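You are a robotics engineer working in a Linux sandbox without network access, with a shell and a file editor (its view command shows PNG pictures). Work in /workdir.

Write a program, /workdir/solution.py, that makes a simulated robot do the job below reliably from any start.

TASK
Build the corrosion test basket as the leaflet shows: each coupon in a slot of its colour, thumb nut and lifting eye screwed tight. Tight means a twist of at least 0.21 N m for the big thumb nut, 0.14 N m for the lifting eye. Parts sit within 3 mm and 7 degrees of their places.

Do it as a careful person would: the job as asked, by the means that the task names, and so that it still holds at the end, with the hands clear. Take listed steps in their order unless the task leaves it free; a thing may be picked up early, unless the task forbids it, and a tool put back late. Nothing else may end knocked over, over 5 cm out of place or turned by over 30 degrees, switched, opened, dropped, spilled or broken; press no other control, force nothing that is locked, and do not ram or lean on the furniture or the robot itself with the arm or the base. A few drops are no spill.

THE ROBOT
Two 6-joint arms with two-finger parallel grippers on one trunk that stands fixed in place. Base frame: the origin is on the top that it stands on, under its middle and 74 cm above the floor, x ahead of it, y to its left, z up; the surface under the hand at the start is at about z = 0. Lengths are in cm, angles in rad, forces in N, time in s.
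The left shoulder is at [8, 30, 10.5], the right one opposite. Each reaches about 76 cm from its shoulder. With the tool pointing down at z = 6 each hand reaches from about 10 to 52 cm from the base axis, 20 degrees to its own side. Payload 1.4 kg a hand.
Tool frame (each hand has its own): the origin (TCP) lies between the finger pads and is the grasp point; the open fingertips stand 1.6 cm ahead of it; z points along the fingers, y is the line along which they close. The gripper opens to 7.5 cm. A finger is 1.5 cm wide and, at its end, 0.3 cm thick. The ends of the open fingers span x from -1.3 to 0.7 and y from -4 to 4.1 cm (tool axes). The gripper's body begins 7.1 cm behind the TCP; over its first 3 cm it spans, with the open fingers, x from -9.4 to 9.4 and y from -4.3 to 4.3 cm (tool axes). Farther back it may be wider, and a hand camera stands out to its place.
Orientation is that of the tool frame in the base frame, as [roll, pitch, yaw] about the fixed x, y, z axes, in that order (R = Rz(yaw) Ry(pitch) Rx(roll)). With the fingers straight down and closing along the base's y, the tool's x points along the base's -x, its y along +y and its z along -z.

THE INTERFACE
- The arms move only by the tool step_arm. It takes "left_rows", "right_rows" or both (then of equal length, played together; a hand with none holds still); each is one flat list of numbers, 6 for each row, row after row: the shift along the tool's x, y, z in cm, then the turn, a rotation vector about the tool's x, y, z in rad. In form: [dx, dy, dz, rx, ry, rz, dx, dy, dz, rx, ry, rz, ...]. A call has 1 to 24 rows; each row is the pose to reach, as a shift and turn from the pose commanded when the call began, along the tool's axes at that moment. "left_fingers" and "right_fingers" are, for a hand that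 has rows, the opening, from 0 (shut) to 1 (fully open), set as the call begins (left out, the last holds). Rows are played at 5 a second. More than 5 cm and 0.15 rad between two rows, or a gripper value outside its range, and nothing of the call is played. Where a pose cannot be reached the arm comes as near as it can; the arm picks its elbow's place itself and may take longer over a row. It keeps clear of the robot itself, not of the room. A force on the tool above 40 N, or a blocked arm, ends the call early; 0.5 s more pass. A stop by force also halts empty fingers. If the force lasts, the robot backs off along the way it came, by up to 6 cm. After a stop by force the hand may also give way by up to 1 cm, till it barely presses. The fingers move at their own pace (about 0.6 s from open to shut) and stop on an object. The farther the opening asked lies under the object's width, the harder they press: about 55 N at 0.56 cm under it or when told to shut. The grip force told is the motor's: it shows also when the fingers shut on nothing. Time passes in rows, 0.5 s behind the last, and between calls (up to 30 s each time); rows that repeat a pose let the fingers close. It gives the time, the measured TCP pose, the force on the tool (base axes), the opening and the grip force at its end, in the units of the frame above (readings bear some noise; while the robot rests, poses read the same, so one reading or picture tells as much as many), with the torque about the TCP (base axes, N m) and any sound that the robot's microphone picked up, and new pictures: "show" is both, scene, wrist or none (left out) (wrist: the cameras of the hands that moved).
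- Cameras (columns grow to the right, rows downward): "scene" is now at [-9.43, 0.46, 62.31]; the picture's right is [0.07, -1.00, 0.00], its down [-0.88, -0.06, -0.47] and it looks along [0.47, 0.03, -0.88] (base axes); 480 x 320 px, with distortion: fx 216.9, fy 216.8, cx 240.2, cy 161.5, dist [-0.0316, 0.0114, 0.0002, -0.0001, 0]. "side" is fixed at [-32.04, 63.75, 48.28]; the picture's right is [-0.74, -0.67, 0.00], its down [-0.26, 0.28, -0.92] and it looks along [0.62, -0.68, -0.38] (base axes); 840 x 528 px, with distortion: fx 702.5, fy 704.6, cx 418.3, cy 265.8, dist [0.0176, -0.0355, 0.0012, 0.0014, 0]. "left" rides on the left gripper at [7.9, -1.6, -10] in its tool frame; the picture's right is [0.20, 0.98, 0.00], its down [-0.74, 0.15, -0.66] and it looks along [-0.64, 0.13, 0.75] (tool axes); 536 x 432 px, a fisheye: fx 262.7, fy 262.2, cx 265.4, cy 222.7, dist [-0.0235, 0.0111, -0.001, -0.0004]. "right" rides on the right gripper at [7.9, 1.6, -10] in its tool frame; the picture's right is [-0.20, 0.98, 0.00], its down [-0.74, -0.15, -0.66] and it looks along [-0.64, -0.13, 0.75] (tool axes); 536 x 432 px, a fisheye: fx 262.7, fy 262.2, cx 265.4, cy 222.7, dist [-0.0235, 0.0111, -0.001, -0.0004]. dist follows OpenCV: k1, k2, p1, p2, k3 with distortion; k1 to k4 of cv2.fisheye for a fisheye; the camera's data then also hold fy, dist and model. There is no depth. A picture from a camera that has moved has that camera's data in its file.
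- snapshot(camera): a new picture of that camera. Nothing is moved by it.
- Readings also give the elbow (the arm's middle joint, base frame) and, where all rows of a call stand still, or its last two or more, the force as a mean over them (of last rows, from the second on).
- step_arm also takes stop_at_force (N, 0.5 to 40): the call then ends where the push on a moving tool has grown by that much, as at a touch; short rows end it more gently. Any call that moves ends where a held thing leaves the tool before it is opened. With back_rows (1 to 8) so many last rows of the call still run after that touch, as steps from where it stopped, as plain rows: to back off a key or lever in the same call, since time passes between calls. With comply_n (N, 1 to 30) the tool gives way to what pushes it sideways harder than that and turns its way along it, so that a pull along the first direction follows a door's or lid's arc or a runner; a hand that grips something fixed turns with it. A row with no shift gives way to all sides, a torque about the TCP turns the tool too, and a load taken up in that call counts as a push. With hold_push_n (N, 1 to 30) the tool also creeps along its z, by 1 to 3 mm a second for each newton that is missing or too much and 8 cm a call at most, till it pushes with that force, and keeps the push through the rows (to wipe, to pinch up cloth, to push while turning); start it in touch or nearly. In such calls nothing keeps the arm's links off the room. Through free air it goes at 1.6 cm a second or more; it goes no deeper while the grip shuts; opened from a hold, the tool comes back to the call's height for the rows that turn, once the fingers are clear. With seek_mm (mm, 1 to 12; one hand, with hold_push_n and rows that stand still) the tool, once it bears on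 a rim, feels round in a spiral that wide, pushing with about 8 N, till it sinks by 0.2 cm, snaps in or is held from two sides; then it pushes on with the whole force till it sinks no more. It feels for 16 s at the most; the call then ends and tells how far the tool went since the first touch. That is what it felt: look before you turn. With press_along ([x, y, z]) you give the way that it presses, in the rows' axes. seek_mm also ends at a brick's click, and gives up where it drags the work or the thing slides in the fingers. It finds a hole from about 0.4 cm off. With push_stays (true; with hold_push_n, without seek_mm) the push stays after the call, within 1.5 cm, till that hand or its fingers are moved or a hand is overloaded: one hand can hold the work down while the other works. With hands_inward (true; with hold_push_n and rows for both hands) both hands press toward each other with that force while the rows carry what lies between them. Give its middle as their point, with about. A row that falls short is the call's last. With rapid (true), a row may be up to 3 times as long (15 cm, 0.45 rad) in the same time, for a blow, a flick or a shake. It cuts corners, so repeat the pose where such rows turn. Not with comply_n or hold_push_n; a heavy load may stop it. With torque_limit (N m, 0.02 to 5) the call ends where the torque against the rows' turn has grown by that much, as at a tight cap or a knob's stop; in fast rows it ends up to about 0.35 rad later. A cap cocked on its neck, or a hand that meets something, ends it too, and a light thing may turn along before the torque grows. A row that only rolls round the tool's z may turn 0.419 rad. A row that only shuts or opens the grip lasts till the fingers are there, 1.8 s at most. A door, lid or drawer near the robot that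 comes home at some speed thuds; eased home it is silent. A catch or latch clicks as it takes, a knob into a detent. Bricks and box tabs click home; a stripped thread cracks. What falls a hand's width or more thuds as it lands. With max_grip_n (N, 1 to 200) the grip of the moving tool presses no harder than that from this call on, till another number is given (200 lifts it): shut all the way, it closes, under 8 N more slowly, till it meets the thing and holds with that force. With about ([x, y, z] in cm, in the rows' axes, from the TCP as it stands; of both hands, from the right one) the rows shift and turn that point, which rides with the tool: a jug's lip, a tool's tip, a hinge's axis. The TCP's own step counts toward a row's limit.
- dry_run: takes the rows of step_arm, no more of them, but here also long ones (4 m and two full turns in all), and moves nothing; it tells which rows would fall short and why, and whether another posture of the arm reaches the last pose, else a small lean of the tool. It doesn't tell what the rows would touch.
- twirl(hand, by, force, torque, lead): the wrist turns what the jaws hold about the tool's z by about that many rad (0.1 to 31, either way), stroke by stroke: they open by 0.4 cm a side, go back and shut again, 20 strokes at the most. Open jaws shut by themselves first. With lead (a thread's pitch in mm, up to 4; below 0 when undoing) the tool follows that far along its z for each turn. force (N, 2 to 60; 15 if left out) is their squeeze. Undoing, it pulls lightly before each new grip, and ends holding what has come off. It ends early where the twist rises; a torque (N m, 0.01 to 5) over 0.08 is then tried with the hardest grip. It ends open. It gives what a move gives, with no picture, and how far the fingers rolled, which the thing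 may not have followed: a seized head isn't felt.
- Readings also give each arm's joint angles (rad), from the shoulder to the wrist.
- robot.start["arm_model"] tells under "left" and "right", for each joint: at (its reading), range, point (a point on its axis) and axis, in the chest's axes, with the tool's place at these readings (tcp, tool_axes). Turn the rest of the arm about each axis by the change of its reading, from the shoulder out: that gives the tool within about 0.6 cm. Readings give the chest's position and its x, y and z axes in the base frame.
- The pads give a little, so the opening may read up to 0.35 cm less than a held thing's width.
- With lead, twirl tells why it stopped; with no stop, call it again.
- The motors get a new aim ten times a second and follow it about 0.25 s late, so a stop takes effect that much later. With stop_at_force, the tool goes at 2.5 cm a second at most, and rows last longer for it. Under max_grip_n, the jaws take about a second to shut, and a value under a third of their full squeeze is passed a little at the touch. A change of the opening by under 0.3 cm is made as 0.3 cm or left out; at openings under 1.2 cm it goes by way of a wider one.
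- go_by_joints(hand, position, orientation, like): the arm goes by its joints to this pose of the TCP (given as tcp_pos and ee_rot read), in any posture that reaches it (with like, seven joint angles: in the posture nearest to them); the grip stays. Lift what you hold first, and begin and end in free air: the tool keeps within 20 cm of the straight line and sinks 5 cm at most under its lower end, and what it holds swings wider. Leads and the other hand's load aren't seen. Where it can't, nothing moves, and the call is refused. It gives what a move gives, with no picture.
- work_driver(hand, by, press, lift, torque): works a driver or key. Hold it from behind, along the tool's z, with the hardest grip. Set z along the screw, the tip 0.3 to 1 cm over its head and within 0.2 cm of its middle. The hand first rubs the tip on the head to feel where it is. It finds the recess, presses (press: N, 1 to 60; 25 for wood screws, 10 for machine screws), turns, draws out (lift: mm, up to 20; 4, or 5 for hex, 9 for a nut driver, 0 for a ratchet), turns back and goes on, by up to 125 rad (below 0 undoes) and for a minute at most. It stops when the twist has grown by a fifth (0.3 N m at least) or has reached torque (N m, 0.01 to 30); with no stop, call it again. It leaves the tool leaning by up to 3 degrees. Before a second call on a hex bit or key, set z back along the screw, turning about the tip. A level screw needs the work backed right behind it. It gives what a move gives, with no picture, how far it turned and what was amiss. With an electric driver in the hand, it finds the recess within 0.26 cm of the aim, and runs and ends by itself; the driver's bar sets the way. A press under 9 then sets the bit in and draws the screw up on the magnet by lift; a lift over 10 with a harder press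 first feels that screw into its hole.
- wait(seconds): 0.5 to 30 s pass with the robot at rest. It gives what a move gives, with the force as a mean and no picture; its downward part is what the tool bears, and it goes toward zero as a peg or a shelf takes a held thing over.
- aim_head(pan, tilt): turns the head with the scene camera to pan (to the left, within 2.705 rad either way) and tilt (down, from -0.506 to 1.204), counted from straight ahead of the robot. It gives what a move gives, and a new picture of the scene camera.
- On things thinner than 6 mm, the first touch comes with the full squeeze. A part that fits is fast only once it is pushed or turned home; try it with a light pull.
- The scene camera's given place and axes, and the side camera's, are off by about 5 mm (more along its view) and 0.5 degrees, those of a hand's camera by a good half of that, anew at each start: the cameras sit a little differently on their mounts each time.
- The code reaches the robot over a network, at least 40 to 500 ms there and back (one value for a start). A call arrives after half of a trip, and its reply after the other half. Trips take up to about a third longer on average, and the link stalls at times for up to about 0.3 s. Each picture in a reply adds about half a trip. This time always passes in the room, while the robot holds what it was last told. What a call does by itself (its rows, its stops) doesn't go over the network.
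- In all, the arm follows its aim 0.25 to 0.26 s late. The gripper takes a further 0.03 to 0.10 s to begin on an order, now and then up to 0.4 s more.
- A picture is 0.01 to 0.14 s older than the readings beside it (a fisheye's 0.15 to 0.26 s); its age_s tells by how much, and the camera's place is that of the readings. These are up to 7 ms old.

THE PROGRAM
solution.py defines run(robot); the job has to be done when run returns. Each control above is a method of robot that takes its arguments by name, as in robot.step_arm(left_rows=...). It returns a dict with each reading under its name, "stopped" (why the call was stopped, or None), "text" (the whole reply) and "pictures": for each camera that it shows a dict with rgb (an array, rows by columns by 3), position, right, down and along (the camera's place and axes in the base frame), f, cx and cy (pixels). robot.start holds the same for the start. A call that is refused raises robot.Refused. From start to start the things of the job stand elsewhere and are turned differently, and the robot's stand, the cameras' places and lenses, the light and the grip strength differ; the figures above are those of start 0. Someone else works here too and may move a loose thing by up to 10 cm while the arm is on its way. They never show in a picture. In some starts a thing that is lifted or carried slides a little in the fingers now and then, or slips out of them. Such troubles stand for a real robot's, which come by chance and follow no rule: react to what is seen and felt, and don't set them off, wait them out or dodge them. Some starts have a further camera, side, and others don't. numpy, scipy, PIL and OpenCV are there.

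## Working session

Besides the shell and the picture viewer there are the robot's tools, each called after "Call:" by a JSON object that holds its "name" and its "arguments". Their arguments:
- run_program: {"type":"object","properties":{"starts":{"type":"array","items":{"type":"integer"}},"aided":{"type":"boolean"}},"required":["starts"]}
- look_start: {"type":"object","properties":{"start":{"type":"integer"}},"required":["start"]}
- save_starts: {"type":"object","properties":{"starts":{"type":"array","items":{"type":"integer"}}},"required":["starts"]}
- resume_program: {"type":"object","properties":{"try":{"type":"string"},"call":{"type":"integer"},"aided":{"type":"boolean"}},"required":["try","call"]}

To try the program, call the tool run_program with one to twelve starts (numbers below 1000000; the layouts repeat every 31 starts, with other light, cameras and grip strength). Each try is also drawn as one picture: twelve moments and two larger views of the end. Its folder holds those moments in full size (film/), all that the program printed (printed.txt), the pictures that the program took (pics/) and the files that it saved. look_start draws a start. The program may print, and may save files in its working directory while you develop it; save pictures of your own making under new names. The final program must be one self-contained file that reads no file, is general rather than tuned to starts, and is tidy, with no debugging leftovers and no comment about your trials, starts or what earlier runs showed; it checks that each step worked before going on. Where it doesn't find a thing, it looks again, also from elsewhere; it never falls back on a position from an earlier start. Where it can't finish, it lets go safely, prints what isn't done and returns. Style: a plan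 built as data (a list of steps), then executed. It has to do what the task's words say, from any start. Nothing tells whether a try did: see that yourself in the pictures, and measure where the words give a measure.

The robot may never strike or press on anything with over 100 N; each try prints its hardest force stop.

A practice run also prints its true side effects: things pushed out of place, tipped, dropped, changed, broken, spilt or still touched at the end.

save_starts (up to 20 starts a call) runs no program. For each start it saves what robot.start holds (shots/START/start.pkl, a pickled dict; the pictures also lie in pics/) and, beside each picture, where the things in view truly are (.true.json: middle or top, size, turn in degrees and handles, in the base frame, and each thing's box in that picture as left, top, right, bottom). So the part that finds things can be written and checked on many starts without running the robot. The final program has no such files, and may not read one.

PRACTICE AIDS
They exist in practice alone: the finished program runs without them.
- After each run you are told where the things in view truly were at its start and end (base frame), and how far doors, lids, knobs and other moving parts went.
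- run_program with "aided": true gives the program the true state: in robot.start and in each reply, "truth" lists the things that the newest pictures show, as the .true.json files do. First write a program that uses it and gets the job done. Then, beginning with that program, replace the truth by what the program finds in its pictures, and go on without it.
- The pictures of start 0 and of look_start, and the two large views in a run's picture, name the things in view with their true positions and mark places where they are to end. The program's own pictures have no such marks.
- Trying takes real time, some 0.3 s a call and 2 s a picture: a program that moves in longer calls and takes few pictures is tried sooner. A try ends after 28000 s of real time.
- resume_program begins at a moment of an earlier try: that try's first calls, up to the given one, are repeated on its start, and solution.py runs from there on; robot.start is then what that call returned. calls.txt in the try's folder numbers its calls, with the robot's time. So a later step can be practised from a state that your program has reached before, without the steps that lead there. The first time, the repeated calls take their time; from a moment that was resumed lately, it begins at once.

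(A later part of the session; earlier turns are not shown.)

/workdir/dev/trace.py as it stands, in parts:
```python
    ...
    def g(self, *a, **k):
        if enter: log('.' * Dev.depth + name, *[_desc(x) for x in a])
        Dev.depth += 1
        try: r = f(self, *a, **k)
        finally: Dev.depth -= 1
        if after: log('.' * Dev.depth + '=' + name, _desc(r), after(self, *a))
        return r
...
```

```bash
cd /workdir && cat > dev/t14.py <<'EOF'
import pickle,glob,numpy as np
R=[r for p in sorted(glob.glob('/workdir/scratch/feat_*.pkl')) for r in pickle.load(open(p,'rb'))]
def thin(uv,ok,d):
    keep=[]
    for i in np.flatnonzero(ok):
        if all(np.hypot(*(uv[i]-uv[j]))>d for j in keep): keep.append(i)
    return keep
def F(f):
    if 'uv' not in f or len(f['uv'])<6: return dict(share=0,count=0,thin=0,thinshare=0,al=0,aln=0,up=0,upn=0,slant=0)
    hit=(f['height']>5)&(np.abs(f['offset'])<0.6)
    inw=np.sqrt((f['inward']**2).mean(1)); ask=np.sqrt((f['askew']**2).mean(1))
    al=hit&(inw>2*ask)
    up=f['edges'][:,2]>2
    e=f['eye']-[0,0,3.5]
    return dict(share=f['share'],count=f['count'],thin=len(thin(f['uv'],hit,3)),al=al.mean(),aln=len(thin(f['uv'],al,3)),
      up=al[up].mean() if up.any() else 0,upn=len(thin(f['uv'],al&up,3)),slant=np.degrees(np.arctan2(np.hypot(*e[:2]),e[2])))
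G=[(r,F(r[5])) for r in R]
if __name__=='__main__':
  for kind in('coupon','guard'):
    P=[g for r,g in G if r[3]==kind and r[4]]; N=[g for r,g in G if r[3]==kind and not r[4]]
    print(kind,len(P),len(N))
    for k in P[0]:
        p=np.array([g.get(k,0) for g in P]); n=np.array([g.get(k,0) for g in N])
        print(' ',k,'pos',np.percentile(p,[0,2,5,10,25,50]).round(2),'neg',np.percentile(n,[50,75,90,95,98,100]).round(2))
EOF
python dev/t14.py
```

```text
coupon 150 381
  share pos [0.   0.28 0.5  0.71 0.84 0.91] neg [0.25 0.42 0.61 0.64 0.71 0.86]
  count pos [ 0.    5.    9.45 13.9  17.   21.  ] neg [ 9.  16.  26.  27.  31.4 38. ]
  thin pos [ 0.    1.98  3.    9.9  11.   16.  ] neg [ 6.  9. 12. 12. 14. 15.]
  al pos [0.   0.05 0.31 0.58 0.73 0.83] neg [0.11 0.28 0.54 0.57 0.62 0.73]
  aln pos [ 0.    0.98  3.    8.   10.   14.  ] neg [ 3.  6. 10. 11. 12. 15.]
  up pos [0.   0.05 0.31 0.58 0.75 0.84] neg [0.1  0.29 0.52 0.57 0.63 0.76]
  upn pos [ 0.    0.98  3.    8.   10.   14.  ] neg [ 2.  6. 10. 11. 12. 15.]
  slant pos [ 0.   15.05 23.27 25.18 28.56 34.73] neg [21.71 33.04 58.27 61.82 65.15 72.46]
guard 74 539
  share pos [0.39 0.48 0.51 0.55 0.63 0.68] neg [0.21 0.33 0.47 0.57 0.68 0.82]
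  count pos [ 8.    9.46 11.   12.3  16.   18.  ] neg [ 5.   9.  13.2 16.  19.  23. ]
  thin pos [ 7.  8.  9. 10. 12. 14.] neg [ 4.  6.  8.  9. 10. 11.]
  al pos [0.25 0.31 0.37 0.4  0.49 0.56] neg [0.1  0.2  0.32 0.46 0.54 0.79]
  aln pos [ 7.   7.   7.   8.   9.  11.5] neg [2. 3. 5. 5. 6. 9.]
  up pos [0.23 0.27 0.35 0.4  0.46 0.54] neg [0.08 0.16 0.31 0.42 0.5  0.77]
  upn pos [ 6.    6.    6.65  7.    9.   11.  ] neg [1. 3. 4. 5. 6. 9.]
  slant pos [ 6.53 10.95 12.76 17.49 23.78 25.24] neg [26.67 37.95 59.62 63.22 66.38 76.77]
```

```bash
cd /workdir && cat > dev/t15.py <<'EOF'
exec(open('/workdir/dev/t14.py').read().split("if __name__")[0])
for kind in('coupon','guard'):
    P=[g for r,g in G if r[3]==kind and r[4]]; N=[g for r,g in G if r[3]==kind and not r[4]]
    for a in (0.3,0.4,0.5,0.6,0.65,0.7):
        print(kind,a,[(n,round(np.mean([g['al']>=a and g['aln']>=n for g in P]),2),round(np.mean([g['al']>=a and g['aln']>=n for g in N]),3)) for n in (6,7,8,9)])
print('hard negs')
for r,g in G:
    if not r[4] and g['al']>=(0.58 if r[3]=='coupon' else 0.35) and g['aln']>=7: print(r[0],r[1],r[2],{k:round(float(v),2) for k,v in g.items()},r[5]['off'].round(2))
print('weak pos')
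for r,g in G:
    if r[4] and r[3]=='coupon' and (g['al']<0.65 or g['aln']<8): print(r[0],r[1],r[2],{k:round(float(v),2) for k,v in g.items()},len(r[5]['edges']))
EOF
python dev/t15.py
```

```text
coupon 0.3 [(6, np.float64(0.93), np.float64(0.223)), (7, np.float64(0.92), np.float64(0.218)), (8, np.float64(0.91), np.float64(0.197)), (9, np.float64(0.88), np.float64(0.189))]
coupon 0.4 [(6, np.float64(0.93), np.float64(0.186)), (7, np.float64(0.92), np.float64(0.186)), (8, np.float64(0.91), np.float64(0.178)), (9, np.float64(0.88), np.float64(0.171))]
coupon 0.5 [(6, np.float64(0.93), np.float64(0.139)), (7, np.float64(0.92), np.float64(0.139)), (8, np.float64(0.91), np.float64(0.139)), (9, np.float64(0.88), np.float64(0.134))]
coupon 0.6 [(6, np.float64(0.89), np.float64(0.034)), (7, np.float64(0.88), np.float64(0.034)), (8, np.float64(0.87), np.float64(0.034)), (9, np.float64(0.84), np.float64(0.031))]
coupon 0.65 [(6, np.float64(0.83), np.float64(0.01)), (7, np.float64(0.82), np.float64(0.01)), (8, np.float64(0.81), np.float64(0.01)), (9, np.float64(0.78), np.float64(0.01))]
coupon 0.7 [(6, np.float64(0.79), np.float64(0.003)), (7, np.float64(0.78), np.float64(0.003)), (8, np.float64(0.77), np.float64(0.003)), (9, np.float64(0.74), np.float64(0.003))]
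guard 0.3 [(6, np.float64(0.97), np.float64(0.011)), (7, np.float64(0.97), np.float64(0.002)), (8, np.float64(0.91), np.float64(0.002)), (9, np.float64(0.84), np.float64(0.002))]
guard 0.4 [(6, np.float64(0.89), np.float64(0.006)), (7, np.float64(0.89), np.float64(0.0)), (8, np.float64(0.88), np.float64(0.0)), (9, np.float64(0.81), np.float64(0.0))]
guard 0.5 [(6, np.float64(0.74), np.float64(0.006)), (7, np.float64(0.74), np.float64(0.0)), (8, np.float64(0.73), np.float64(0.0)), (9, np.float64(0.69), np.float64(0.0))]
guard 0.6 [(6, np.float64(0.34), np.float64(0.002)), (7, np.float64(0.34), np.float64(0.0)), (8, np.float64(0.34), np.float64(0.0)), (9, np.float64(0.32), np.float64(0.0))]
guard 0.65 [(6, np.float64(0.2), np.float64(0.0)), (7, np.float64(0.2), np.float64(0.0)), (8, np.float64(0.2), np.float64(0.0)), (9, np.float64(0.2), np.float64(0.0))]
guard 0.7 [(6, np.float64(0.12), np.float64(0.0)), (7, np.float64(0.12), np.float64(0.0)), (8, np.float64(0.12), np.float64(0.0)), (9, np.float64(0.12), np.float64(0.0))]
hard negs
039_start151 57 coupon 4 {'share': 0.73, 'count': 32.0, 'thin': 12.0, 'al': 0.68, 'aln': 10.0, 'up': 0.69, 'upn': 10.0, 'slant': 7.72} [ 0.03 -0.04 -0.04 -0.07 -0.01 -0.03]
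039_start151 75 coupon 5 {'share': 0.77, 'count': 34.0, 'thin': 15.0, 'al': 0.64, 'aln': 13.0, 'up': 0.67, 'upn': 13.0, 'slant': 6.82} [ 0.14 -0.07 -0.01 -0.07 -0.01 -0.  ]
039_start158 44 coupon 4 {'share': 0.77, 'count': 34.0, 'thin': 13.0, 'al': 0.64, 'aln': 12.0, 'up': 0.67, 'upn': 12.0, 'slant': 6.31} [ 0.11  0.12 -0.02  0.1  -0.01  0.03]
039_start159 49 coupon 4 {'share': 0.62, 'count': 26.0, 'thin': 11.0, 'al': 0.6, 'aln': 11.0, 'up': 0.6, 'upn': 11.0, 'slant': 5.83} [ 0.1  -0.11 -0.01  0.01 -0.02 -0.01]
039_start161 69 coupon 5 {'share': 0.7, 'count': 31.0, 'thin': 14.0, 'al': 0.66, 'aln': 13.0, 'up': 0.69, 'upn': 13.0, 'slant': 9.22} [0.06 0.07 0.03 0.09 0.01 0.01]
039_start161 80 coupon 6 {'share': 0.67, 'count': 28.0, 'thin': 12.0, 'al': 0.62, 'aln': 12.0, 'up': 0.6, 'upn': 11.0, 'slant': 5.74} [ 0.14 -0.06 -0.01  0.01 -0.01 -0.01]
039_start162 76 coupon 6 {'share': 0.64, 'count': 27.0, 'thin': 12.0, 'al': 0.62, 'aln': 12.0, 'up': 0.6, 'upn': 11.0, 'slant': 5.28} [-0.01 -0.06 -0.01  0.01  0.    0.01]
039_start165 68 coupon 5 {'share': 0.62, 'count': 26.0, 'thin': 11.0, 'al': 0.6, 'aln': 10.0, 'up': 0.57, 'upn': 10.0, 'slant': 5.37} [-0.05  0.03 -0.01  0.08  0.02  0.  ]
039_start166 91 coupon 5 {'share': 0.64, 'count': 28.0, 'thin': 14.0, 'al': 0.61, 'aln': 13.0, 'up': 0.62, 'upn': 13.0, 'slant': 8.69} [ 0.06 -0.09 -0.01 -0.07 -0.   -0.01]
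039_start166 91 coupon 6 {'share': 0.61, 'count': 27.0, 'thin': 9.0, 'al': 0.61, 'aln': 8.0, 'up': 0.6, 'upn': 8.0, 'slant': 4.59} [ 0.14  0.01 -0.04 -0.01 -0.03  0.01]
039_start168 61 coupon 4 {'share': 0.62, 'count': 26.0, 'thin': 12.0, 'al': 0.6, 'aln': 12.0, 'up': 0.6, 'upn': 12.0, 'slant': 5.84} [ 0.18  0.03 -0.01 -0.06 -0.06  0.01]
040_start170 80 coupon 5 {'share': 0.64, 'count': 23.0, 'thin': 14.0, 'al': 0.59, 'aln': 13.0, 'up': 0.6, 'upn': 13.0, 'slant': 12.78} [ 0.04  0.09 -0.01  0.11  0.    0.07]
040_start171 87 coupon 5 {'share': 0.77, 'count': 34.0, 'thin': 14.0, 'al': 0.68, 'aln': 12.0, 'up': 0.71, 'upn': 12.0, 'slant': 4.78} [-0.01  0.12 -0.    0.09  0.01 -0.  ]
040_start172 97 coupon 6 {'share': 0.69, 'count': 29.0, 'thin': 12.0, 'al': 0.6, 'aln': 11.0, 'up': 0.6, 'upn': 11.0, 'slant': 4.95} [0.05 0.02 0.   0.03 0.   0.  ]
040_start176 66 coupon 5 {'share': 0.86, 'count': 38.0, 'thin': 15.0, 'al': 0.73, 'aln': 15.0, 'up': 0.76, 'upn': 15.0, 'slant': 6.23} [ 0.1   0.1  -0.01  0.08 -0.01 -0.  ]
040_start176 77 coupon 6 {'share': 0.66, 'count': 29.0, 'thin': 12.0, 'al': 0.61, 'aln': 10.0, 'up': 0.62, 'upn': 10.0, 'slant': 11.43} [-0.13  0.07  0.02  0.09 -0.02  0.07]
040_start177 85 coupon 5 {'share': 0.81, 'count': 34.0, 'thin': 14.0, 'al': 0.64, 'aln': 12.0, 'up': 0.68, 'upn': 12.0, 'slant': 5.91} [ 0.09  0.02 -0.02 -0.09 -0.02  0.02]
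040_start178 78 coupon 4 {'share': 0.64, 'count': 27.0, 'thin': 12.0, 'al': 0.6, 'aln': 12.0, 'up': 0.57, 'upn': 11.0, 'slant': 5.14} [ 0.06  0.02 -0.01 -0.01  0.    0.  ]
040_start179 70 coupon 5 {'share': 0.8, 'count': 35.0, 'thin': 15.0, 'al': 0.61, 'aln': 15.0, 'up': 0.64, 'upn': 15.0, 'slant': 6.86} [ 0.19  0.12  0.02  0.1  -0.03  0.  ]
weak pos
039_start151 119 coupon 6 {'share': 0.86, 'count': 18.0, 'thin': 16.0, 'al': 0.57, 'aln': 12.0, 'up': 0.6, 'upn': 12.0, 'slant': 24.68} 21
039_start160 69 coupon 3 {'share': 0.75, 'count': 27.0, 'thin': 18.0, 'al': 0.64, 'aln': 14.0, 'up': 0.68, 'upn': 14.0, 'slant': 52.36} 36
039_start160 104 coupon 5 {'share': 0.76, 'count': 13.0, 'thin': 8.0, 'al': 0.71, 'aln': 7.0, 'up': 0.71, 'upn': 7.0, 'slant': 36.55} 17
039_start162 76 coupon 3 {'share': 0.64, 'count': 23.0, 'thin': 20.0, 'al': 0.56, 'aln': 18.0, 'up': 0.53, 'upn': 17.0, 'slant': 22.48} 36
039_start162 87 coupon 4 {'share': 0.88, 'count': 15.0, 'thin': 10.0, 'al': 0.71, 'aln': 7.0, 'up': 0.75, 'upn': 7.0, 'slant': 28.14} 17
039_start163 126 coupon 6 {'share': 0.86, 'count': 31.0, 'thin': 22.0, 'al': 0.56, 'aln': 18.0, 'up': 0.56, 'upn': 17.0, 'slant': 49.0} 36
039_start164 79 coupon 2 {'share': 0.0, 'count': 0.0, 'thin': 0.0, 'thinshare': 0.0, 'al': 0.0, 'aln': 0.0, 'up': 0.0, 'upn': 0.0, 'slant': 0.0} 5
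039_start164 104 coupon 4 {'share': 0.85, 'count': 23.0, 'thin': 18.0, 'al': 0.63, 'aln': 15.0, 'up': 0.65, 'upn': 15.0, 'slant': 24.27} 27
039_start165 79 coupon 2 {'share': 0.8, 'count': 20.0, 'thin': 17.0, 'al': 0.64, 'aln': 15.0, 'up': 0.67, 'upn': 15.0, 'slant': 24.28} 25
039_start165 121 coupon 6 {'share': 0.67, 'count': 18.0, 'thin': 11.0, 'al': 0.56, 'aln': 9.0, 'up': 0.58, 'upn': 9.0, 'slant': 14.14} 27
039_start166 81 coupon 3 {'share': 0.78, 'count': 28.0, 'thin': 21.0, 'al': 0.64, 'aln': 17.0, 'up': 0.68, 'upn': 17.0, 'slant': 51.5} 36
039_start166 91 coupon 4 {'share': 0.81, 'count': 29.0, 'thin': 17.0, 'al': 0.64, 'aln': 14.0, 'up': 0.65, 'upn': 13.0, 'slant': 15.07} 36
039_start166 113 coupon 6 {'share': 0.45, 'count': 10.0, 'thin': 3.0, 'al': 0.37, 'aln': 3.0, 'up': 0.37, 'upn': 3.0, 'slant': 39.71} 27
039_start166 116 coupon 6 {'share': 0.0, 'count': 0.0, 'thin': 0.0, 'thinshare': 0.0, 'al': 0.0, 'aln': 0.0, 'up': 0.0, 'upn': 0.0, 'slant': 0.0} 0
040_start169 73 coupon 2 {'share': 0.32, 'count': 8.0, 'thin': 3.0, 'al': 0.24, 'aln': 3.0, 'up': 0.24, 'upn': 3.0, 'slant': 35.89} 21
040_start169 78 coupon 2 {'share': 0.5, 'count': 8.0, 'thin': 3.0, 'al': 0.0, 'aln': 0.0, 'up': 0.0, 'upn': 0.0, 'slant': 37.11} 16
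040_start169 89 coupon 3 {'share': 0.31, 'count': 5.0, 'thin': 2.0, 'al': 0.21, 'aln': 2.0, 'up': 0.21, 'upn': 2.0, 'slant': 36.48} 14
040_start171 87 coupon 2 {'share': 0.72, 'count': 26.0, 'thin': 16.0, 'al': 0.58, 'aln': 14.0, 'up': 0.62, 'upn': 14.0, 'slant': 19.13} 36
040_start171 134 coupon 6 {'share': 0.76, 'count': 19.0, 'thin': 17.0, 'al': 0.64, 'aln': 14.0, 'up': 0.67, 'upn': 14.0, 'slant': 24.96} 25
040_start172 68 coupon 1 {'share': 0.56, 'count': 10.0, 'thin': 3.0, 'al': 0.29, 'aln': 3.0, 'up': 0.29, 'upn': 3.0, 'slant': 37.66} 14
040_start173 76 coupon 2 {'share': 0.71, 'count': 12.0, 'thin': 6.0, 'al': 0.71, 'aln': 6.0, 'up': 0.71, 'upn': 6.0, 'slant': 37.02} 17
040_start174 78 coupon 1 {'share': 0.28, 'count': 5.0, 'thin': 2.0, 'al': 0.17, 'aln': 2.0, 'up': 0.17, 'upn': 2.0, 'slant': 36.05} 23
040_start174 82 coupon 1 {'share': 0.23, 'count': 5.0, 'thin': 1.0, 'al': 0.06, 'aln': 1.0, 'up': 0.06, 'upn': 1.0, 'slant': 40.01} 18
040_start174 86 coupon 1 {'share': 0.84, 'count': 21.0, 'thin': 10.0, 'al': 0.6, 'aln': 10.0, 'up': 0.58, 'upn': 9.0, 'slant': 69.24} 25
040_start175 71 coupon 1 {'share': 0.77, 'count': 17.0, 'thin': 17.0, 'al': 0.64, 'aln': 14.0, 'up': 0.67, 'upn': 14.0, 'slant': 29.45} 22
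040_start176 66 coupon 2 {'share': 0.76, 'count': 13.0, 'thin': 8.0, 'al': 0.59, 'aln': 6.0, 'up': 0.56, 'upn': 5.0, 'slant': 29.39} 17
040_start176 98 coupon 5 {'share': 0.58, 'count': 11.0, 'thin': 10.0, 'al': 0.53, 'aln': 10.0, 'up': 0.56, 'upn': 10.0, 'slant': 25.18} 19
040_start179 81 coupon 3 {'share': 0.71, 'count': 17.0, 'thin': 12.0, 'al': 0.62, 'aln': 9.0, 'up': 0.65, 'upn': 9.0, 'slant': 30.02} 24
040_start180 71 coupon 1 {'share': 0.5, 'count': 9.0, 'thin': 6.0, 'al': 0.33, 'aln': 5.0, 'up': 0.33, 'upn': 5.0, 'slant': 35.84} 18
```

```bash
cd /workdir && cat > dev/t15.py <<'EOF'
exec(open('/workdir/dev/t14.py').read().split("if __name__")[0])
for r,g in G:
    f=r[5]; g['cells']=0
    if 'uv' in f and len(f['uv'])>=6:
        hit=(f['height']>5)&(np.abs(f['offset'])<0.6); g['cells']=len(np.unique(f['uv'][hit]//4,axis=0))
for kind in('coupon','guard'):
    P=[g for r,g in G if r[3]==kind and r[4]]; N=[g for r,g in G if r[3]==kind and not r[4]]
    for sl in (0,14):
      for a in (0.48,0.55,0.6,0.65):
        ok=lambda g,n:g['share']>a and g['cells']>=n and g['slant']>sl and g['count']>=8
        print(kind,sl,a,[(n,float(round(np.mean([ok(g,n) for g in P]),2)),float(round(np.mean([ok(g,n) for g in N]),3))) for n in (0,6,8,9,10,11,12)])
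for r,g in G:
    if not r[4] and g['share']>0.48 and g['cells']>=10 and g['slant']>14: print(r[0],r[1],r[2],{k:round(float(v),2) for k,v in g.items()})
EOF
python dev/t15.py
```

```text
coupon 0 0.48 [(0, 0.95, 0.207), (6, 0.94, 0.205), (8, 0.92, 0.202), (9, 0.91, 0.194), (10, 0.89, 0.192), (11, 0.85, 0.181), (12, 0.77, 0.168)]
coupon 0 0.55 [(0, 0.94, 0.155), (6, 0.93, 0.152), (8, 0.92, 0.152), (9, 0.91, 0.147), (10, 0.89, 0.144), (11, 0.85, 0.139), (12, 0.77, 0.136)]
coupon 0 0.6 [(0, 0.93, 0.11), (6, 0.93, 0.11), (8, 0.91, 0.11), (9, 0.91, 0.11), (10, 0.89, 0.108), (11, 0.85, 0.108), (12, 0.77, 0.105)]
coupon 0 0.65 [(0, 0.92, 0.037), (6, 0.92, 0.037), (8, 0.91, 0.037), (9, 0.9, 0.037), (10, 0.89, 0.037), (11, 0.84, 0.037), (12, 0.77, 0.037)]
coupon 14 0.48 [(0, 0.95, 0.024), (6, 0.94, 0.024), (8, 0.92, 0.021), (9, 0.91, 0.018), (10, 0.89, 0.018), (11, 0.85, 0.018), (12, 0.77, 0.016)]
coupon 14 0.55 [(0, 0.94, 0.016), (6, 0.93, 0.016), (8, 0.92, 0.016), (9, 0.91, 0.016), (10, 0.89, 0.016), (11, 0.85, 0.016), (12, 0.77, 0.016)]
coupon 14 0.6 [(0, 0.93, 0.008), (6, 0.93, 0.008), (8, 0.91, 0.008), (9, 0.91, 0.008), (10, 0.89, 0.008), (11, 0.85, 0.008), (12, 0.77, 0.008)]
coupon 14 0.65 [(0, 0.92, 0.003), (6, 0.92, 0.003), (8, 0.91, 0.003), (9, 0.9, 0.003), (10, 0.89, 0.003), (11, 0.84, 0.003), (12, 0.77, 0.003)]
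guard 0 0.48 [(0, 0.97, 0.1), (6, 0.97, 0.085), (8, 0.96, 0.033), (9, 0.95, 0.013), (10, 0.91, 0.009), (11, 0.88, 0.007), (12, 0.84, 0.002)]
guard 0 0.55 [(0, 0.89, 0.065), (6, 0.89, 0.054), (8, 0.88, 0.015), (9, 0.88, 0.006), (10, 0.85, 0.004), (11, 0.84, 0.004), (12, 0.8, 0.0)]
guard 0 0.6 [(0, 0.81, 0.046), (6, 0.81, 0.039), (8, 0.8, 0.009), (9, 0.8, 0.002), (10, 0.78, 0.0), (11, 0.77, 0.0), (12, 0.74, 0.0)]
guard 0 0.65 [(0, 0.66, 0.024), (6, 0.66, 0.019), (8, 0.66, 0.006), (9, 0.66, 0.002), (10, 0.65, 0.0), (11, 0.64, 0.0), (12, 0.62, 0.0)]
guard 14 0.48 [(0, 0.91, 0.0), (6, 0.91, 0.0), (8, 0.91, 0.0), (9, 0.89, 0.0), (10, 0.86, 0.0), (11, 0.85, 0.0), (12, 0.82, 0.0)]
guard 14 0.55 [(0, 0.84, 0.0), (6, 0.84, 0.0), (8, 0.84, 0.0), (9, 0.84, 0.0), (10, 0.82, 0.0), (11, 0.81, 0.0), (12, 0.78, 0.0)]
guard 14 0.6 [(0, 0.76, 0.0), (6, 0.76, 0.0), (8, 0.76, 0.0), (9, 0.76, 0.0), (10, 0.76, 0.0), (11, 0.74, 0.0), (12, 0.73, 0.0)]
guard 14 0.65 [(0, 0.64, 0.0), (6, 0.64, 0.0), (8, 0.64, 0.0), (9, 0.64, 0.0), (10, 0.64, 0.0), (11, 0.62, 0.0), (12, 0.61, 0.0)]
039_start160 58 coupon 5 {'share': 0.57, 'count': 25.0, 'thin': 11.0, 'al': 0.55, 'aln': 10.0, 'up': 0.55, 'upn': 10.0, 'slant': 14.28, 'cells': 16.0}
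039_start160 58 coupon 6 {'share': 0.6, 'count': 25.0, 'thin': 13.0, 'al': 0.36, 'aln': 7.0, 'up': 0.35, 'upn': 7.0, 'slant': 18.56, 'cells': 16.0}
040_start169 73 coupon 5 {'share': 0.66, 'count': 29.0, 'thin': 14.0, 'al': 0.55, 'aln': 11.0, 'up': 0.55, 'upn': 11.0, 'slant': 14.51, 'cells': 17.0}
040_start172 68 coupon 4 {'share': 0.61, 'count': 27.0, 'thin': 13.0, 'al': 0.55, 'aln': 10.0, 'up': 0.52, 'upn': 10.0, 'slant': 14.79, 'cells': 14.0}
040_start173 66 coupon 4 {'share': 0.61, 'count': 27.0, 'thin': 14.0, 'al': 0.55, 'aln': 11.0, 'up': 0.55, 'upn': 11.0, 'slant': 14.23, 'cells': 16.0}
040_start177 63 coupon 4 {'share': 0.56, 'count': 20.0, 'thin': 13.0, 'al': 0.55, 'aln': 11.0, 'up': 0.55, 'upn': 10.0, 'slant': 16.56, 'cells': 15.0}
040_start180 93 coupon 6 {'share': 0.53, 'count': 19.0, 'thin': 11.0, 'al': 0.42, 'aln': 7.0, 'up': 0.44, 'upn': 7.0, 'slant': 14.89, 'cells': 11.0}
```

```bash
cd /workdir && cat tools/ed.py; cat src/f_arm.py; grep -n "def tool\b" -A8 src/*.py; grep -n "def tilt_of" -A4 src/a_geom.py
```

```text
def ed(name, *pairs):
    import glob
    p = glob.glob(f'/workdir/src/{name}*.py')[0] if '/' not in name else name; s = open(p).read()
    for a, b in zip(pairs[::2], pairs[1::2]):
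        assert s.count(a) == 1, (name, s.count(a), a)
        s = s.replace(a, b)
    open(p, 'w').write(s)
def cut(name, a, b, new):
    import glob
    p = glob.glob(f'/workdir/src/{name}*.py')[0] if '/' not in name else name; s = open(p).read()
    i = s.index(a); j = s.index(b, i + 1) if b else len(s)
    open(p, 'w').write(s[:i] + new + s[j:])
# ---------------------------------------------------------------- calibration and motion

class Trouble(Exception):
    """A step did not work out."""


class Calibration:
    """A Kalman filter over both arms' errors and the places of the large things that their cameras see.

    An arm has six joint offsets, three joint compliances, and six errors each of its camera's mount and its base."""

    ARM_SPREAD = np.r_[[1.5 * DEG] * 6, 0.1 * DEG, 0.15 * DEG, 0.5 * DEG,
                       0.16, 0.16, 0.32, [0.004] * 3, 0.45, 0.25, 0.25, 0.35 * DEG, 0.45 * DEG, 0]
    ARM_MEAN = np.r_[[0] * 6, 0.05 * DEG, 0.08 * DEG, 0.5 * DEG, [0] * 6, 0, 0, -0.15, 0, -0.7 * DEG, 0]
    PLAY = np.diag(np.square([0.09, 0.09, 0.07, 0.003, 0.003, 0.003]))
    LANDMARKS = ("foot", "carrier", "keeper", "rack")

    def __init__(self):
        self.slots = {"left": np.arange(21), "right": np.arange(21, 42)}
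        self.slots.update({name: 42 + 3 * i + np.arange(3) for i, name in enumerate(self.LANDMARKS)})
        self.state = np.r_[self.ARM_MEAN, self.ARM_MEAN, np.zeros(12)]
        self.covariance = np.diag(np.r_[self.ARM_SPREAD, self.ARM_SPREAD, np.ones(12)] ** 2)

    def joint_errors(self, side, q, state=None):
        x = (self.state if state is None else state)[self.slots[side]]
        return x[:6] + (x[6:9] * gravity_torques(q)) @ np.eye(6)[1:4]

    def mount_error(self, side, state=None):
        x = (self.state if state is None else state)[self.slots[side]]
        return pose(x[9:12], x[12:15])

    def base_error(self, side, state=None):
        x = (self.state if state is None else state)[self.slots[side]]
        return pose(SHOULDERS[side] + x[15:18], x[18:]) @ pose(-SHOULDERS[side])

    def landmark(self, name, state=None):
        x, y, yaw = (self.state if state is None else state)[self.slots[name]]
        return at(x, y, 0, yaw)

    def put(self, name, T, spread=(1.0, 1.0, 0.3)):
        """Starts afresh with a landmark that is new or has moved."""
        slot = self.slots[name]
        self.state[slot] = T[0, 3], T[1, 3], yaw_of(T)
        self.covariance[slot, :] = self.covariance[:, slot] = 0
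        self.covariance[slot, slot] = np.square(spread)

    def doubt(self, side):
        """Takes an arm's joint offsets to be as little known as at first."""
        slot = self.slots[side][:6]
        self.covariance[slot, slot] += self.ARM_SPREAD[:6] ** 2

    def jacobian(self, predict, slots):
        back, J = inv(predict(self.state)), np.zeros((6, len(self.state)))
        for i in slots:
            J[:, i] = twist(back @ predict(self.state + 1e-5 * (np.arange(len(self.state)) == i))) / 1e-5
        return J

    def update(self, predict, slots, seen, information, noise, gate=60.0):
        """Takes in that the pose predict(state) was seen; False, and no change, where the two cannot agree."""
        noise = np.linalg.inv(information + 1e-3 * np.eye(6)) + noise
        before = self.state
        for _ in range(2):
            J = self.jacobian(predict, slots)
            surprise = twist(inv(predict(self.state)) @ seen) + J @ (self.state - before)
            expected = J @ self.covariance @ J.T + noise
            gain = self.covariance @ J.T @ np.linalg.inv(expected)
            self.state = before + gain @ surprise
        if surprise @ np.linalg.solve(expected, surprise) > gate:
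            self.state = before
            return False
        self.covariance = self.covariance - gain @ expected @ gain.T
        return True


class Arm:
    """One arm. Poses given to it and told by it are true ones: the calibration is applied here."""

    FRICTION = np.array([5, 9, 10, 10, 9, 6]) * 1e-3
    DITHER = np.array([5, 10, -12, 12, 10, 8]) * 1e-3
    STIFFNESS = np.array([80, 80, 80, 10, 10, 10])
    OPEN = 7.5

    def __init__(self, robot, side, calibration):
        self.robot, self.side, self.calibration = robot, side, calibration
        self.take_in(robot.start)
        self.mount = inv(forward(side, self.read)) @ View(robot.start["pictures"][side]).pose
        self.aim, self.aim_known = self.read, False
        self.droop, self.load, self.parked = np.zeros(6), 0.0, False
        self.handle, self.shunned = None, []

    def take_in(self, reply):
        T = np.eye(4)
        T[:3, :3] = Rotation.from_euler("xyz", reply[self.side + "_ee_rot"]).as_matrix()
        T[:3, 3] = reply[self.side + "_tcp_pos"]
        self.read = inverse(self.side, T)
        self.gap = reply[self.side + "_finger_gap"]
        self.force = np.array(reply[self.side + "_ft_force"])
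        self.torque = np.array(reply[self.side + "_wrist_torque"])

    @property
    def joints(self):
        return self.read + self.calibration.joint_errors(self.side, self.read)

    @property
    def pose(self):
        return self.pose_at(self.joints)

    def pose_at(self, q, state=None):
        return self.calibration.base_error(self.side, state) @ forward(self.side, q)

    def joints_at(self, T):
        return inverse(self.side, inv(self.calibration.base_error(self.side)) @ T)

    def camera(self, state=None):
        q = self.read + self.calibration.joint_errors(self.side, self.read, state)
        return self.pose_at(q, state) @ self.mount @ self.calibration.mount_error(self.side, state)

    def look(self):
        view = View(self.robot.snapshot(camera=self.side)["pictures"][self.side])
        view.pose = self.camera()
        return view

    def reading_for(self, q):
        return q - self.calibration.joint_errors(self.side, q)

    def slack(self, T):
        """How far the joints stay inside their limits at tool pose T, or a stack of poses.

        It is below zero out of reach, and next to none near a posture that the arm has failed to get to."""
        q = self.reading_for(self.joints_at(T))
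        slack = np.minimum(q - JOINT_LOW, JOINT_HIGH - q).min(-1)
        for other in self.shunned:
            slack = np.minimum(slack, np.maximum(np.linalg.norm((q - other) * JOINT_LEVERS, axis=-1) / 10 - 0.5, 0.01))
        return slack

    def solve(self, T):
        if self.slack(T) < -0.02:
            raise Trouble(f"the {self.side} arm cannot reach a pose")
        return self.joints_at(T)

    def rows_to(self, start, end, turn):
        """Joint angles from start to end, in steps that are short enough for a row each."""
        rows = np.array([start, end])
        while True:
            poses = forward(self.side, rows)
            steps = np.array([twist(inv(A) @ B) for A, B in zip(poses, poses[1:])])
            if (np.linalg.norm(steps.reshape(-1, 2, 3), axis=2) < [4.5, turn]).all():
                return list(rows[1:])
            rows = np.linspace(start, end, len(rows) + 1)

    def play(self, commands, opening=None, **options):
        """Sends joint commands as rows."""
        commands = np.r_[[self.aim], np.clip(commands, JOINT_LOW + 0.002, JOINT_HIGH - 0.002)]
        turn = 0.4 if options.get("rapid") else 0.135
        rows = [row for start, end in zip(commands, commands[1:]) for row in self.rows_to(start, end, turn)]
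        if opening is not None:
            options[self.side + "_fingers"] = float(np.clip(opening / self.OPEN, 0, 1))
        for first in range(0, len(rows), 24):
            chunk, back = rows[first:first + 24], inv(forward(self.side, self.aim))
            flat = [float(x) for T in forward(self.side, chunk) for x in twist(back @ T)]
            try:
                reply = self.robot.step_arm(**{self.side + "_rows": flat}, **options)
            except self.robot.Refused as refusal:
                raise Trouble(f"a move of the {self.side} arm was refused: {refusal}") from refusal
            self.take_in(reply)
            self.aim = chunk[-1]
            if reply["stopped"] or "out of reach" in reply["text"]:
                self.shunned += [] if reply["stopped"] else [commands[-1]]
                self.aim, self.aim_known = self.read, False
                raise Trouble(f"the {self.side} arm was stopped: {reply['stopped'] or 'out of reach'}")

    def command_for(self, path, push=0.0):
        """The joint commands under which the arm, with its load and a downward push, rests at these true angles."""
        path = np.atleast_2d(path)
        heights = forward(self.side, (path[:, None] + 1e-4 * np.eye(7, 6)).reshape(-1, 6))[:, 2, 3].reshape(-1, 7)
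        sag = (self.load - push) * (heights[:, :6] - heights[:, 6:]) / 1e-4 / 100 / self.STIFFNESS
        return self.reading_for(path) + sag + self.droop

    def follow(self, path, push=0.0, **options):
        """Goes through true joint angles, leading each joint by what its friction holds back."""
        wanted = self.command_for(path, push)
        led = wanted + self.FRICTION * np.clip(np.diff(np.r_[[self.joints], path], axis=0) / 0.001, -1, 1)
        self.play(np.r_[led, led[-1:], wanted[-1:]], **options)

    def straight(self, T, start=None, pace=1.5, **options):
        """Moves the tool along a straight line, pace cm a row."""
        start = self.pose if start is None else start
        step = twist(inv(start) @ T)
        count = int(max(norm(step[:3]) / pace, norm(step[3:]) / (0.05 * pace))) + 1
        self.follow([self.solve(between(start, T, (i + 1) / count)) for i in range(count)], **options)

    def rub(self, T):
        """Circles closely about a pose, pushing down lightly."""
        self.follow([self.solve(moved(T, polar(0.15 * (i < 12), i * PI / 3))) for i in range(13)], push=1.6)

    def miss(self, T, point):
        """How far a point that rides with the tool is from where tool pose T would have it."""
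        return apply(self.pose, point) - apply(T, point)

    def settle(self, T, point=AXIS, within=0.12, tries=2):
        """Shakes the joints out of their friction, ever less, until the point is where tool pose T has it."""
        wanted = self.solve(T)
        for _ in range(tries + (not self.aim_known)):
            askew = norm(twist(inv(T) @ self.pose)[3:])
            if self.aim_known and norm(self.miss(T, point) * [1, 1, 0.5]) < within and askew < 0.2 * within:
                return
            shakes = [size * (-1) ** i * self.DITHER for i, size in enumerate(np.linspace(2.4, 0.6, 7))] + [0]
            self.play([self.command_for(wanted)[0] + shake for shake in shakes])
            if self.aim_known:
                self.droop = np.clip(self.droop + 0.6 * (wanted - self.joints), -0.04, 0.04)
            else:
                self.aim, self.aim_known, self.droop = self.read, True, np.zeros(6)

    def twisting(self):
        """The clockwise torque that the hand exerts: the mean of the reading and of what the roll joint's lag tells."""
        return (self.torque[2] + (self.read[5] - self.aim[5] - self.FRICTION[5]) * self.STIFFNESS[5]) / 2

    def fingers(self, opening, force=200, rows=3):
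        self.play([self.aim] * rows, opening, max_grip_n=force)


src/a_geom.py:86:def tool(xyz, yaw, lean=0.0):
src/a_geom.py-87-    """Tool pose with its camera looking toward yaw and its fingers leaning that way from straight down."""
src/a_geom.py-88-    return at(*xyz, yaw) @ pose(rotvec=(0, PI - lean, 0))
src/a_geom.py-89-
src/a_geom.py-90-
65:def tilt_of(T):
66-    return np.arccos(np.clip(T[2, 2], -1, 1))
67-
68-
69-def wrap(angle, period=2 * PI):
```

```bash
cd /workdir && cat src/g_bench.py; grep -a -n "coupon 6\|coupon_6\|TROUBLE" runs/040_start175/log.txt | cut -c1-220 | tail -40
```

```text
# ---------------------------------------------------------------- what is on the bench

RACK_SEATS = {
    **{f"coupon {i + 1}": ("coupon", at(4.2 * i - 10.5, 3.0, 0.4, PI / 2)) for i in range(6)},
    **{f"guard rod {i + 1}": ("guard", at(2.1 + 4.2 * i, -3.2, 0.4)) for i in range(3)},
    "washer": ("washer", at(-10.5, -3.2, 2.8)),
}
BENCH_TOP = (*cylinder(200, -5, 0), 0)
MAST = [(*cylinder(5.4, 0, 5.5), 0), (*cylinder(4.4, 0, 12), 0), (*cylinder(3.2, 0, 60, -1.0), 0)]
# The bases of the mast and of the arms, as they show in pictures.
BASES = [(*cylinder(4.8, 0, 4.0), 0), (*cylinder(3.0, 0, 10, -0.8), 0)] + [
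    row for x, y, _ in SHOULDERS.values()
    for row in ((*cylinder(5.0, 0, 15, x, y), 0), (x, y, 3.7, 10.1, 0, 0, 0.4, 0))]
# What stands on the bench besides the parts is low; farther ahead stand leaflets, which are taller and lean back.
CLUTTER_HEIGHT, LEAFLETS_FROM, LEAFLET_HEIGHT, LEAFLET_LEAN = 17.0, 42.0, 30.0, 0.4
PARKED = np.array([1.5, 0.0, 1.35, 1.3, 0, 0])
UPPER_ARMS = {side: (*cylinder(3.8, 0, 42, x, y + 2 * np.sign(y)), 0) for side, (x, y, _) in SHOULDERS.items()}
# An arm balks where its hand comes within 1 or 2 cm of these blocks.
KEEP_OFF = [row for x, y, _ in SHOULDERS.values()
            for row in ((*cylinder(5.0, 0, 15, x, y), 0), (x, y, 0, 8, 2.7, 0, 4, 0))]
MARGINS = (3.0, 2.2, 1.2, 0.7, 0.3)


class Bench:
    """The arms, the things as last seen, and ways to move among them."""

    def __init__(self, robot):
        self.robot = robot
        self.calibration = Calibration()
        self.arms = {side: Arm(robot, side, self.calibration) for side in SHOULDERS}
        self.things = {}
        self.clutter = np.full(MAP.shape[:2], 99.0)
        self.random = np.random.default_rng(0)

    def add(self, name, T):
        """Notes a thing that rests on the bench, roughly in the pose T."""
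        thing = self.things[name] = self.things.get(name) or Thing(name, name, T)
        thing.local, thing.bearer, thing.sighted = T, None, False
        thing.posture = inv(at(*thing.middle[:2], 0, yaw_of(T))) @ T
        if name in Calibration.LANDMARKS:
            self.calibration.put(name, T)
        if name == "rack" and "washer" not in self.things:
            self.things.update({part: Thing(part, kind, seat, thing) for part, (kind, seat) in RACK_SEATS.items()})
        return thing

    def borne_by(self, bearer):
        return [thing for thing in self.things.values() if thing.bearer is bearer]

    def held(self):
        return next((thing for thing in self.things.values() if thing.held), None)

    def family(self, thing):
        return [thing] + [member for child in self.borne_by(thing) for member in self.family(child)]

    def load_of(self, arm):
        return [member for held in self.borne_by(arm) for member in self.family(held)]

    def obstacles(self, arm=None, but=()):
        """The blocks that are in the way, with the parked arm if they are asked for the other one."""
        standing = [thing for thing in self.things.values() if thing not in but and thing.root.bearer is None]
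        parked = [(*cylinder(7.5, 0, 42, x, y), 0) for side, (x, y, _) in SHOULDERS.items() if arm and side != arm.side]
        fixed = [BENCH_TOP] + MAST + BASES + KEEP_OFF + parked
        return np.array(fixed + [row for thing in standing for row in thing.blocks()])

    def balls(self, arm, gap):
        """The hand and what it holds as balls in the tool's axes."""
        balls = [hand_balls(arm.side, gap)]
        for thing in self.load_of(arm):
            own = thing.balls()
            balls.append(np.c_[apply(inv(arm.pose) @ thing.pose, own[:, :3]), own[:, 3]])
        return np.concatenate(balls)

    def room(self, poses, balls, blocks):
        """For each pose, how far each ball stays from the blocks and the clutter."""
        points = balls[:, :3] @ np.swapaxes(poses[:, :3, :3], 1, 2) + poses[:, None, :3, 3]
        low, high = points.min((0, 1)) - 5, points.max((0, 1)) + 5
        size = blocks[:, 2:5].sum(1)[:, None]
        near = ((blocks[:, :2] + size > low[:2]) & (blocks[:, :2] - size < high[:2])).all(1) & (blocks[:, 6] > low[2])
        x, y, z = np.moveaxis(points, -1, 0)
        footing = np.stack([np.clip(LEAFLETS_FROM, x - LEAFLET_LEAN * np.abs(z), x), y], -1)
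        above = z - np.where(x > LEAFLETS_FROM, LEAFLET_HEIGHT, CLUTTER_HEIGHT)
        free = np.hypot(self.clutter[cells_of(footing)], np.maximum(above, 0))
        if near.any():
            free = np.minimum(free, distances(points.astype(np.float32), blocks[near].astype(np.float32)).min(2))
        return free - balls[:, 3]

    def leeway(self, poses, balls):
        """For each pose, less than 1 where the hand comes so near an arm's base that its arm may balk."""
        points = balls[:, :3] @ np.swapaxes(poses[:, :3, :3], 1, 2) + poses[:, None, :3, 3]
        room = distances(points.astype(np.float32), np.array(KEEP_OFF, np.float32)).min(2) - balls[:, 3]
        return np.interp(room.min(1), (0, 2.2, 4), (0.1, 0.5, 1))

    def route(self, arm, goal, gap, margin):
        """Joint angles to pass on the way to the tool pose goal: straight there, or by way of places higher up.

        The way keeps the margin from everything, except near its ends. None if there is no such way."""
        balls, blocks = self.balls(arm, gap), self.obstacles(arm)
        first, last = arm.joints, arm.solve(goal)
        ends = arm.pose_at([first, last])
        room = self.room(ends, balls, blocks)

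        def free(a, b):
            count = int(norm((b - a) * JOINT_LEVERS) / 1.0) + 2
            poses = arm.pose_at(np.linspace(a, b, count))
            away = np.linalg.norm(poses[:, None, :3, 3] - ends[:, :3, 3], axis=2)
            needed = np.minimum(margin, (np.minimum(room, 1.0).min(1) - 0.2 + 0.09 * margin * away).min(1))
            return all((self.room(poses[i::4], balls, blocks).min(1) >= needed[i::4]).all()
                       for i in range(min(4, count)))

        def above(T, q, rise):
            for lean in (0, 10, 20, 30, 45, 60):
                raised = moved(T, rise * UP)
                raised[:3, :3] = pose(rotvec=polar(lean * DEG, q[0] - PI / 2))[:3, :3] @ T[:3, :3]
                if arm.slack(raised) > 0.05:
                    return [arm.joints_at(raised)]
            return []

        def anywhere(q):
            turn = q[0] + self.random.normal(0, 0.3)
            place = SHOULDERS[arm.side] + polar(self.random.uniform(18, 42), turn, self.random.uniform(4, 20))
            T = tool(place, turn + self.random.uniform(-1, 1), self.random.uniform(0.3, 0.9))
            return [arm.joints_at(T)] if arm.slack(T) > 0.05 else []

        if free(first, last):
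            return [last]
        outs, ins = [first], [last]
        for rise in (2, 4, 7, 11, 16, 22) + (None,) * 60:
            for near, far, T in ((outs, ins, ends[0]), (ins, outs, ends[1])):
                for q in above(T, near[0], rise) if rise else anywhere(near[0]):
                    parent = next((way for way in near if free(way[-6:], q)), None)
                    if parent is None:
                        continue
                    near.append(np.r_[parent, q])
                    for other in far:
                        if free(q, other[-6:]):
                            a, b = (near[-1], other) if near is outs else (other, near[-1])
                            return list(a.reshape(-1, 6)[1:]) + list(b.reshape(-1, 6)[::-1])
        return None

    def make_way_for(self, arm):
        for other in self.arms.values():
            if other is not arm:
                self.park(other)

    def go(self, arm, goal, opening=None):
        """Brings the tool to the pose goal, clear of everything, with the other arm out of the way."""
        self.make_way_for(arm)
        self.travel(arm, goal, opening)

    def travel(self, arm, goal, opening=None, widest=2.2):
        routes = (self.route(arm, goal, max(arm.gap, opening or 0), margin) for margin in MARGINS if margin <= widest)
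        route, path, last = next(filter(None, routes), None), [], arm.joints
        if route is None:
            arm.shunned.append(arm.reading_for(arm.solve(goal)))
            raise Trouble(f"the {arm.side} arm finds no free way")
        for q in route:
            count = int(norm((q - last) * JOINT_LEVERS) / (3.0 if arm.load > 8 else 5.5)) + 2
            path += list(last + np.outer(0.5 - 0.5 * np.cos(np.arange(1, count + 1) * PI / count), q - last))
            last = q
        arm.parked = False
        arm.follow(np.array(path), opening=opening)

    def approach(self, arm, goal):
        """A short move, in a straight line if nothing is in the way."""
        self.make_way_for(arm)
        start = arm.pose
        poses = np.array([between(start, goal, share) for share in np.linspace(0, 1, 12)])
        if arm.slack(poses).min() > 0 and self.room(poses, self.balls(arm, arm.gap), self.obstacles(arm)).min() > 0.1:
            if norm(goal[:3, 3] - start[:3, 3]) > 1.5:
                arm.straight(goal)
        else:
            self.travel(arm, goal, widest=1.2)

    def withdraw(self, arm, T, rise):
        """Takes the open fingers off what they held at the tool pose T: upward, or backward if that is freer."""
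        balls, blocks, options = self.balls(arm, arm.gap), self.obstacles(arm), []
        for way in (UP, UP - T[:3, 2], -T[:3, 2], -T[:3, 2] * [1, 1, 0] + 0.01 * UP):
            poses = np.array([moved(T, way / norm(way) * far) for far in np.linspace(0.3, rise, 8)])
            poses = poses[np.cumprod(arm.slack(poses) > 0) > 0]
            if len(poses):
                room = self.room(poses, balls, blocks).min(1)
                merit = min(room.min(), 0.25) * 10 + min(room[-1], 1.0) + len(poses) / 8 - 0.05 * len(options)
                options.append((merit, poses[-1]))
        if options:
            arm.straight(max(options, key=lambda option: option[0])[1], T, pace=0.8)

    def park(self, arm):
        if not arm.parked:
            self.travel(arm, arm.pose_at(PARKED * [1 if arm.side == "left" else -1, 1, 1, 1, 1, 1]), widest=3.0)
            arm.parked = True


68:[  38  116.0] TROUBLE the left arm was stopped: stopped in row 7 (left hand): the held thing left the tool; the commanded pose is now the measured one
304:[ 179  457.1] TROUBLE the right arm was stopped: stopped in row 4 (right hand): the held thing left the tool; the commanded pose is now the measured one
461:[ 282  730.9] STATE 282 10 fit coupon 6
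462:[ 282  730.9] fit <fit coupon 6>
463:[ 282  730.9] .fetch <fit coupon 6>
465:[ 283  730.9] ..pick coupon 6 grip(2.3 left w0.3 lean 15/15 to carrier)
472:[ 290  749.8] .insert coupon 6 1.40 0.00
473:[ 290  749.8] ..take_aim coupon 6 1.40 0
481:[ 292  754.0] ...=see True left coupon 6 est [22.4   7.17  6.32] yaw 102.0 tilt 1.6 inhand [1.56 0.09 7.12] TRUE [23.0, 7.4, 10.2] z0 6.7 yaw -77.0 tilt 1
486:[ 296  763.9] ..=enter True coupon 6 at -0.42
489:[ 298  767.6] ..take_aim coupon 6 1.40 0
497:[ 300  769.8] ...=see True left coupon 6 est [22.16  7.68  5.35] yaw 103.0 tilt 1.0 inhand [1.98 0.06 7.52] TRUE [22.8, 7.6, 9.8] z0 6.2 yaw -76.0 tilt 3
502:[ 305  781.8] ..=enter True coupon 6 at -0.84
504:[ 306  783.9] .let_go coupon 6
510:[ 310  789.0] .=see False left coupon 6 est [20.03  8.66  1.93] yaw 102.6 tilt 0.1 local [  1.8   -3.12   0.4    0.     0.   120.01] TRUE [17.3, 9.7, 5.5] z0 2.0 yaw -137.0 tilt 0
511:[ 310  789.0] .look_at coupon 6 [left] 3
517:[ 312  791.8] ..=see False left coupon 6 est [20.03  8.65  1.94] yaw 102.7 tilt 0.2 local [  1.8   -3.12   0.4    0.     0.   120.01] TRUE [17.3, 9.7, 5.5] z0 2.0 yaw -137.0 tilt 0
523:[ 315  796.3] ..=see False left coupon 6 est [20.05  8.63  1.97] yaw 102.7 tilt 0.1 local [  1.8   -3.12   0.4    0.     0.   120.01] TRUE [17.3, 9.7, 5.5] z0 2.0 yaw -137.0 tilt 0
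529:[ 318  802.5] ..=see False left coupon 6 est [20.07  8.69  1.94] yaw 102.8 tilt 0.3 local [  1.8   -3.12   0.4    0.     0.   120.01] TRUE [17.3, 9.7, 5.5] z0 2.0 yaw -137.0 tilt 0
530:[ 319  802.5] TROUBLE the coupon 6 is not seen in its place
531:[ 319  802.5] recover <fit coupon 6>
533:[ 321  807.8] fit <fit coupon 6>
537:[ 322  807.8] .=see True left coupon 6 est [20.06  8.66  1.92] yaw 102.8 tilt 0.1 local [  1.8   -3.12   0.4    0.     0.   120.01] TRUE [17.3, 9.7, 5.5] z0 2.0 yaw -137.0 tilt 0
```

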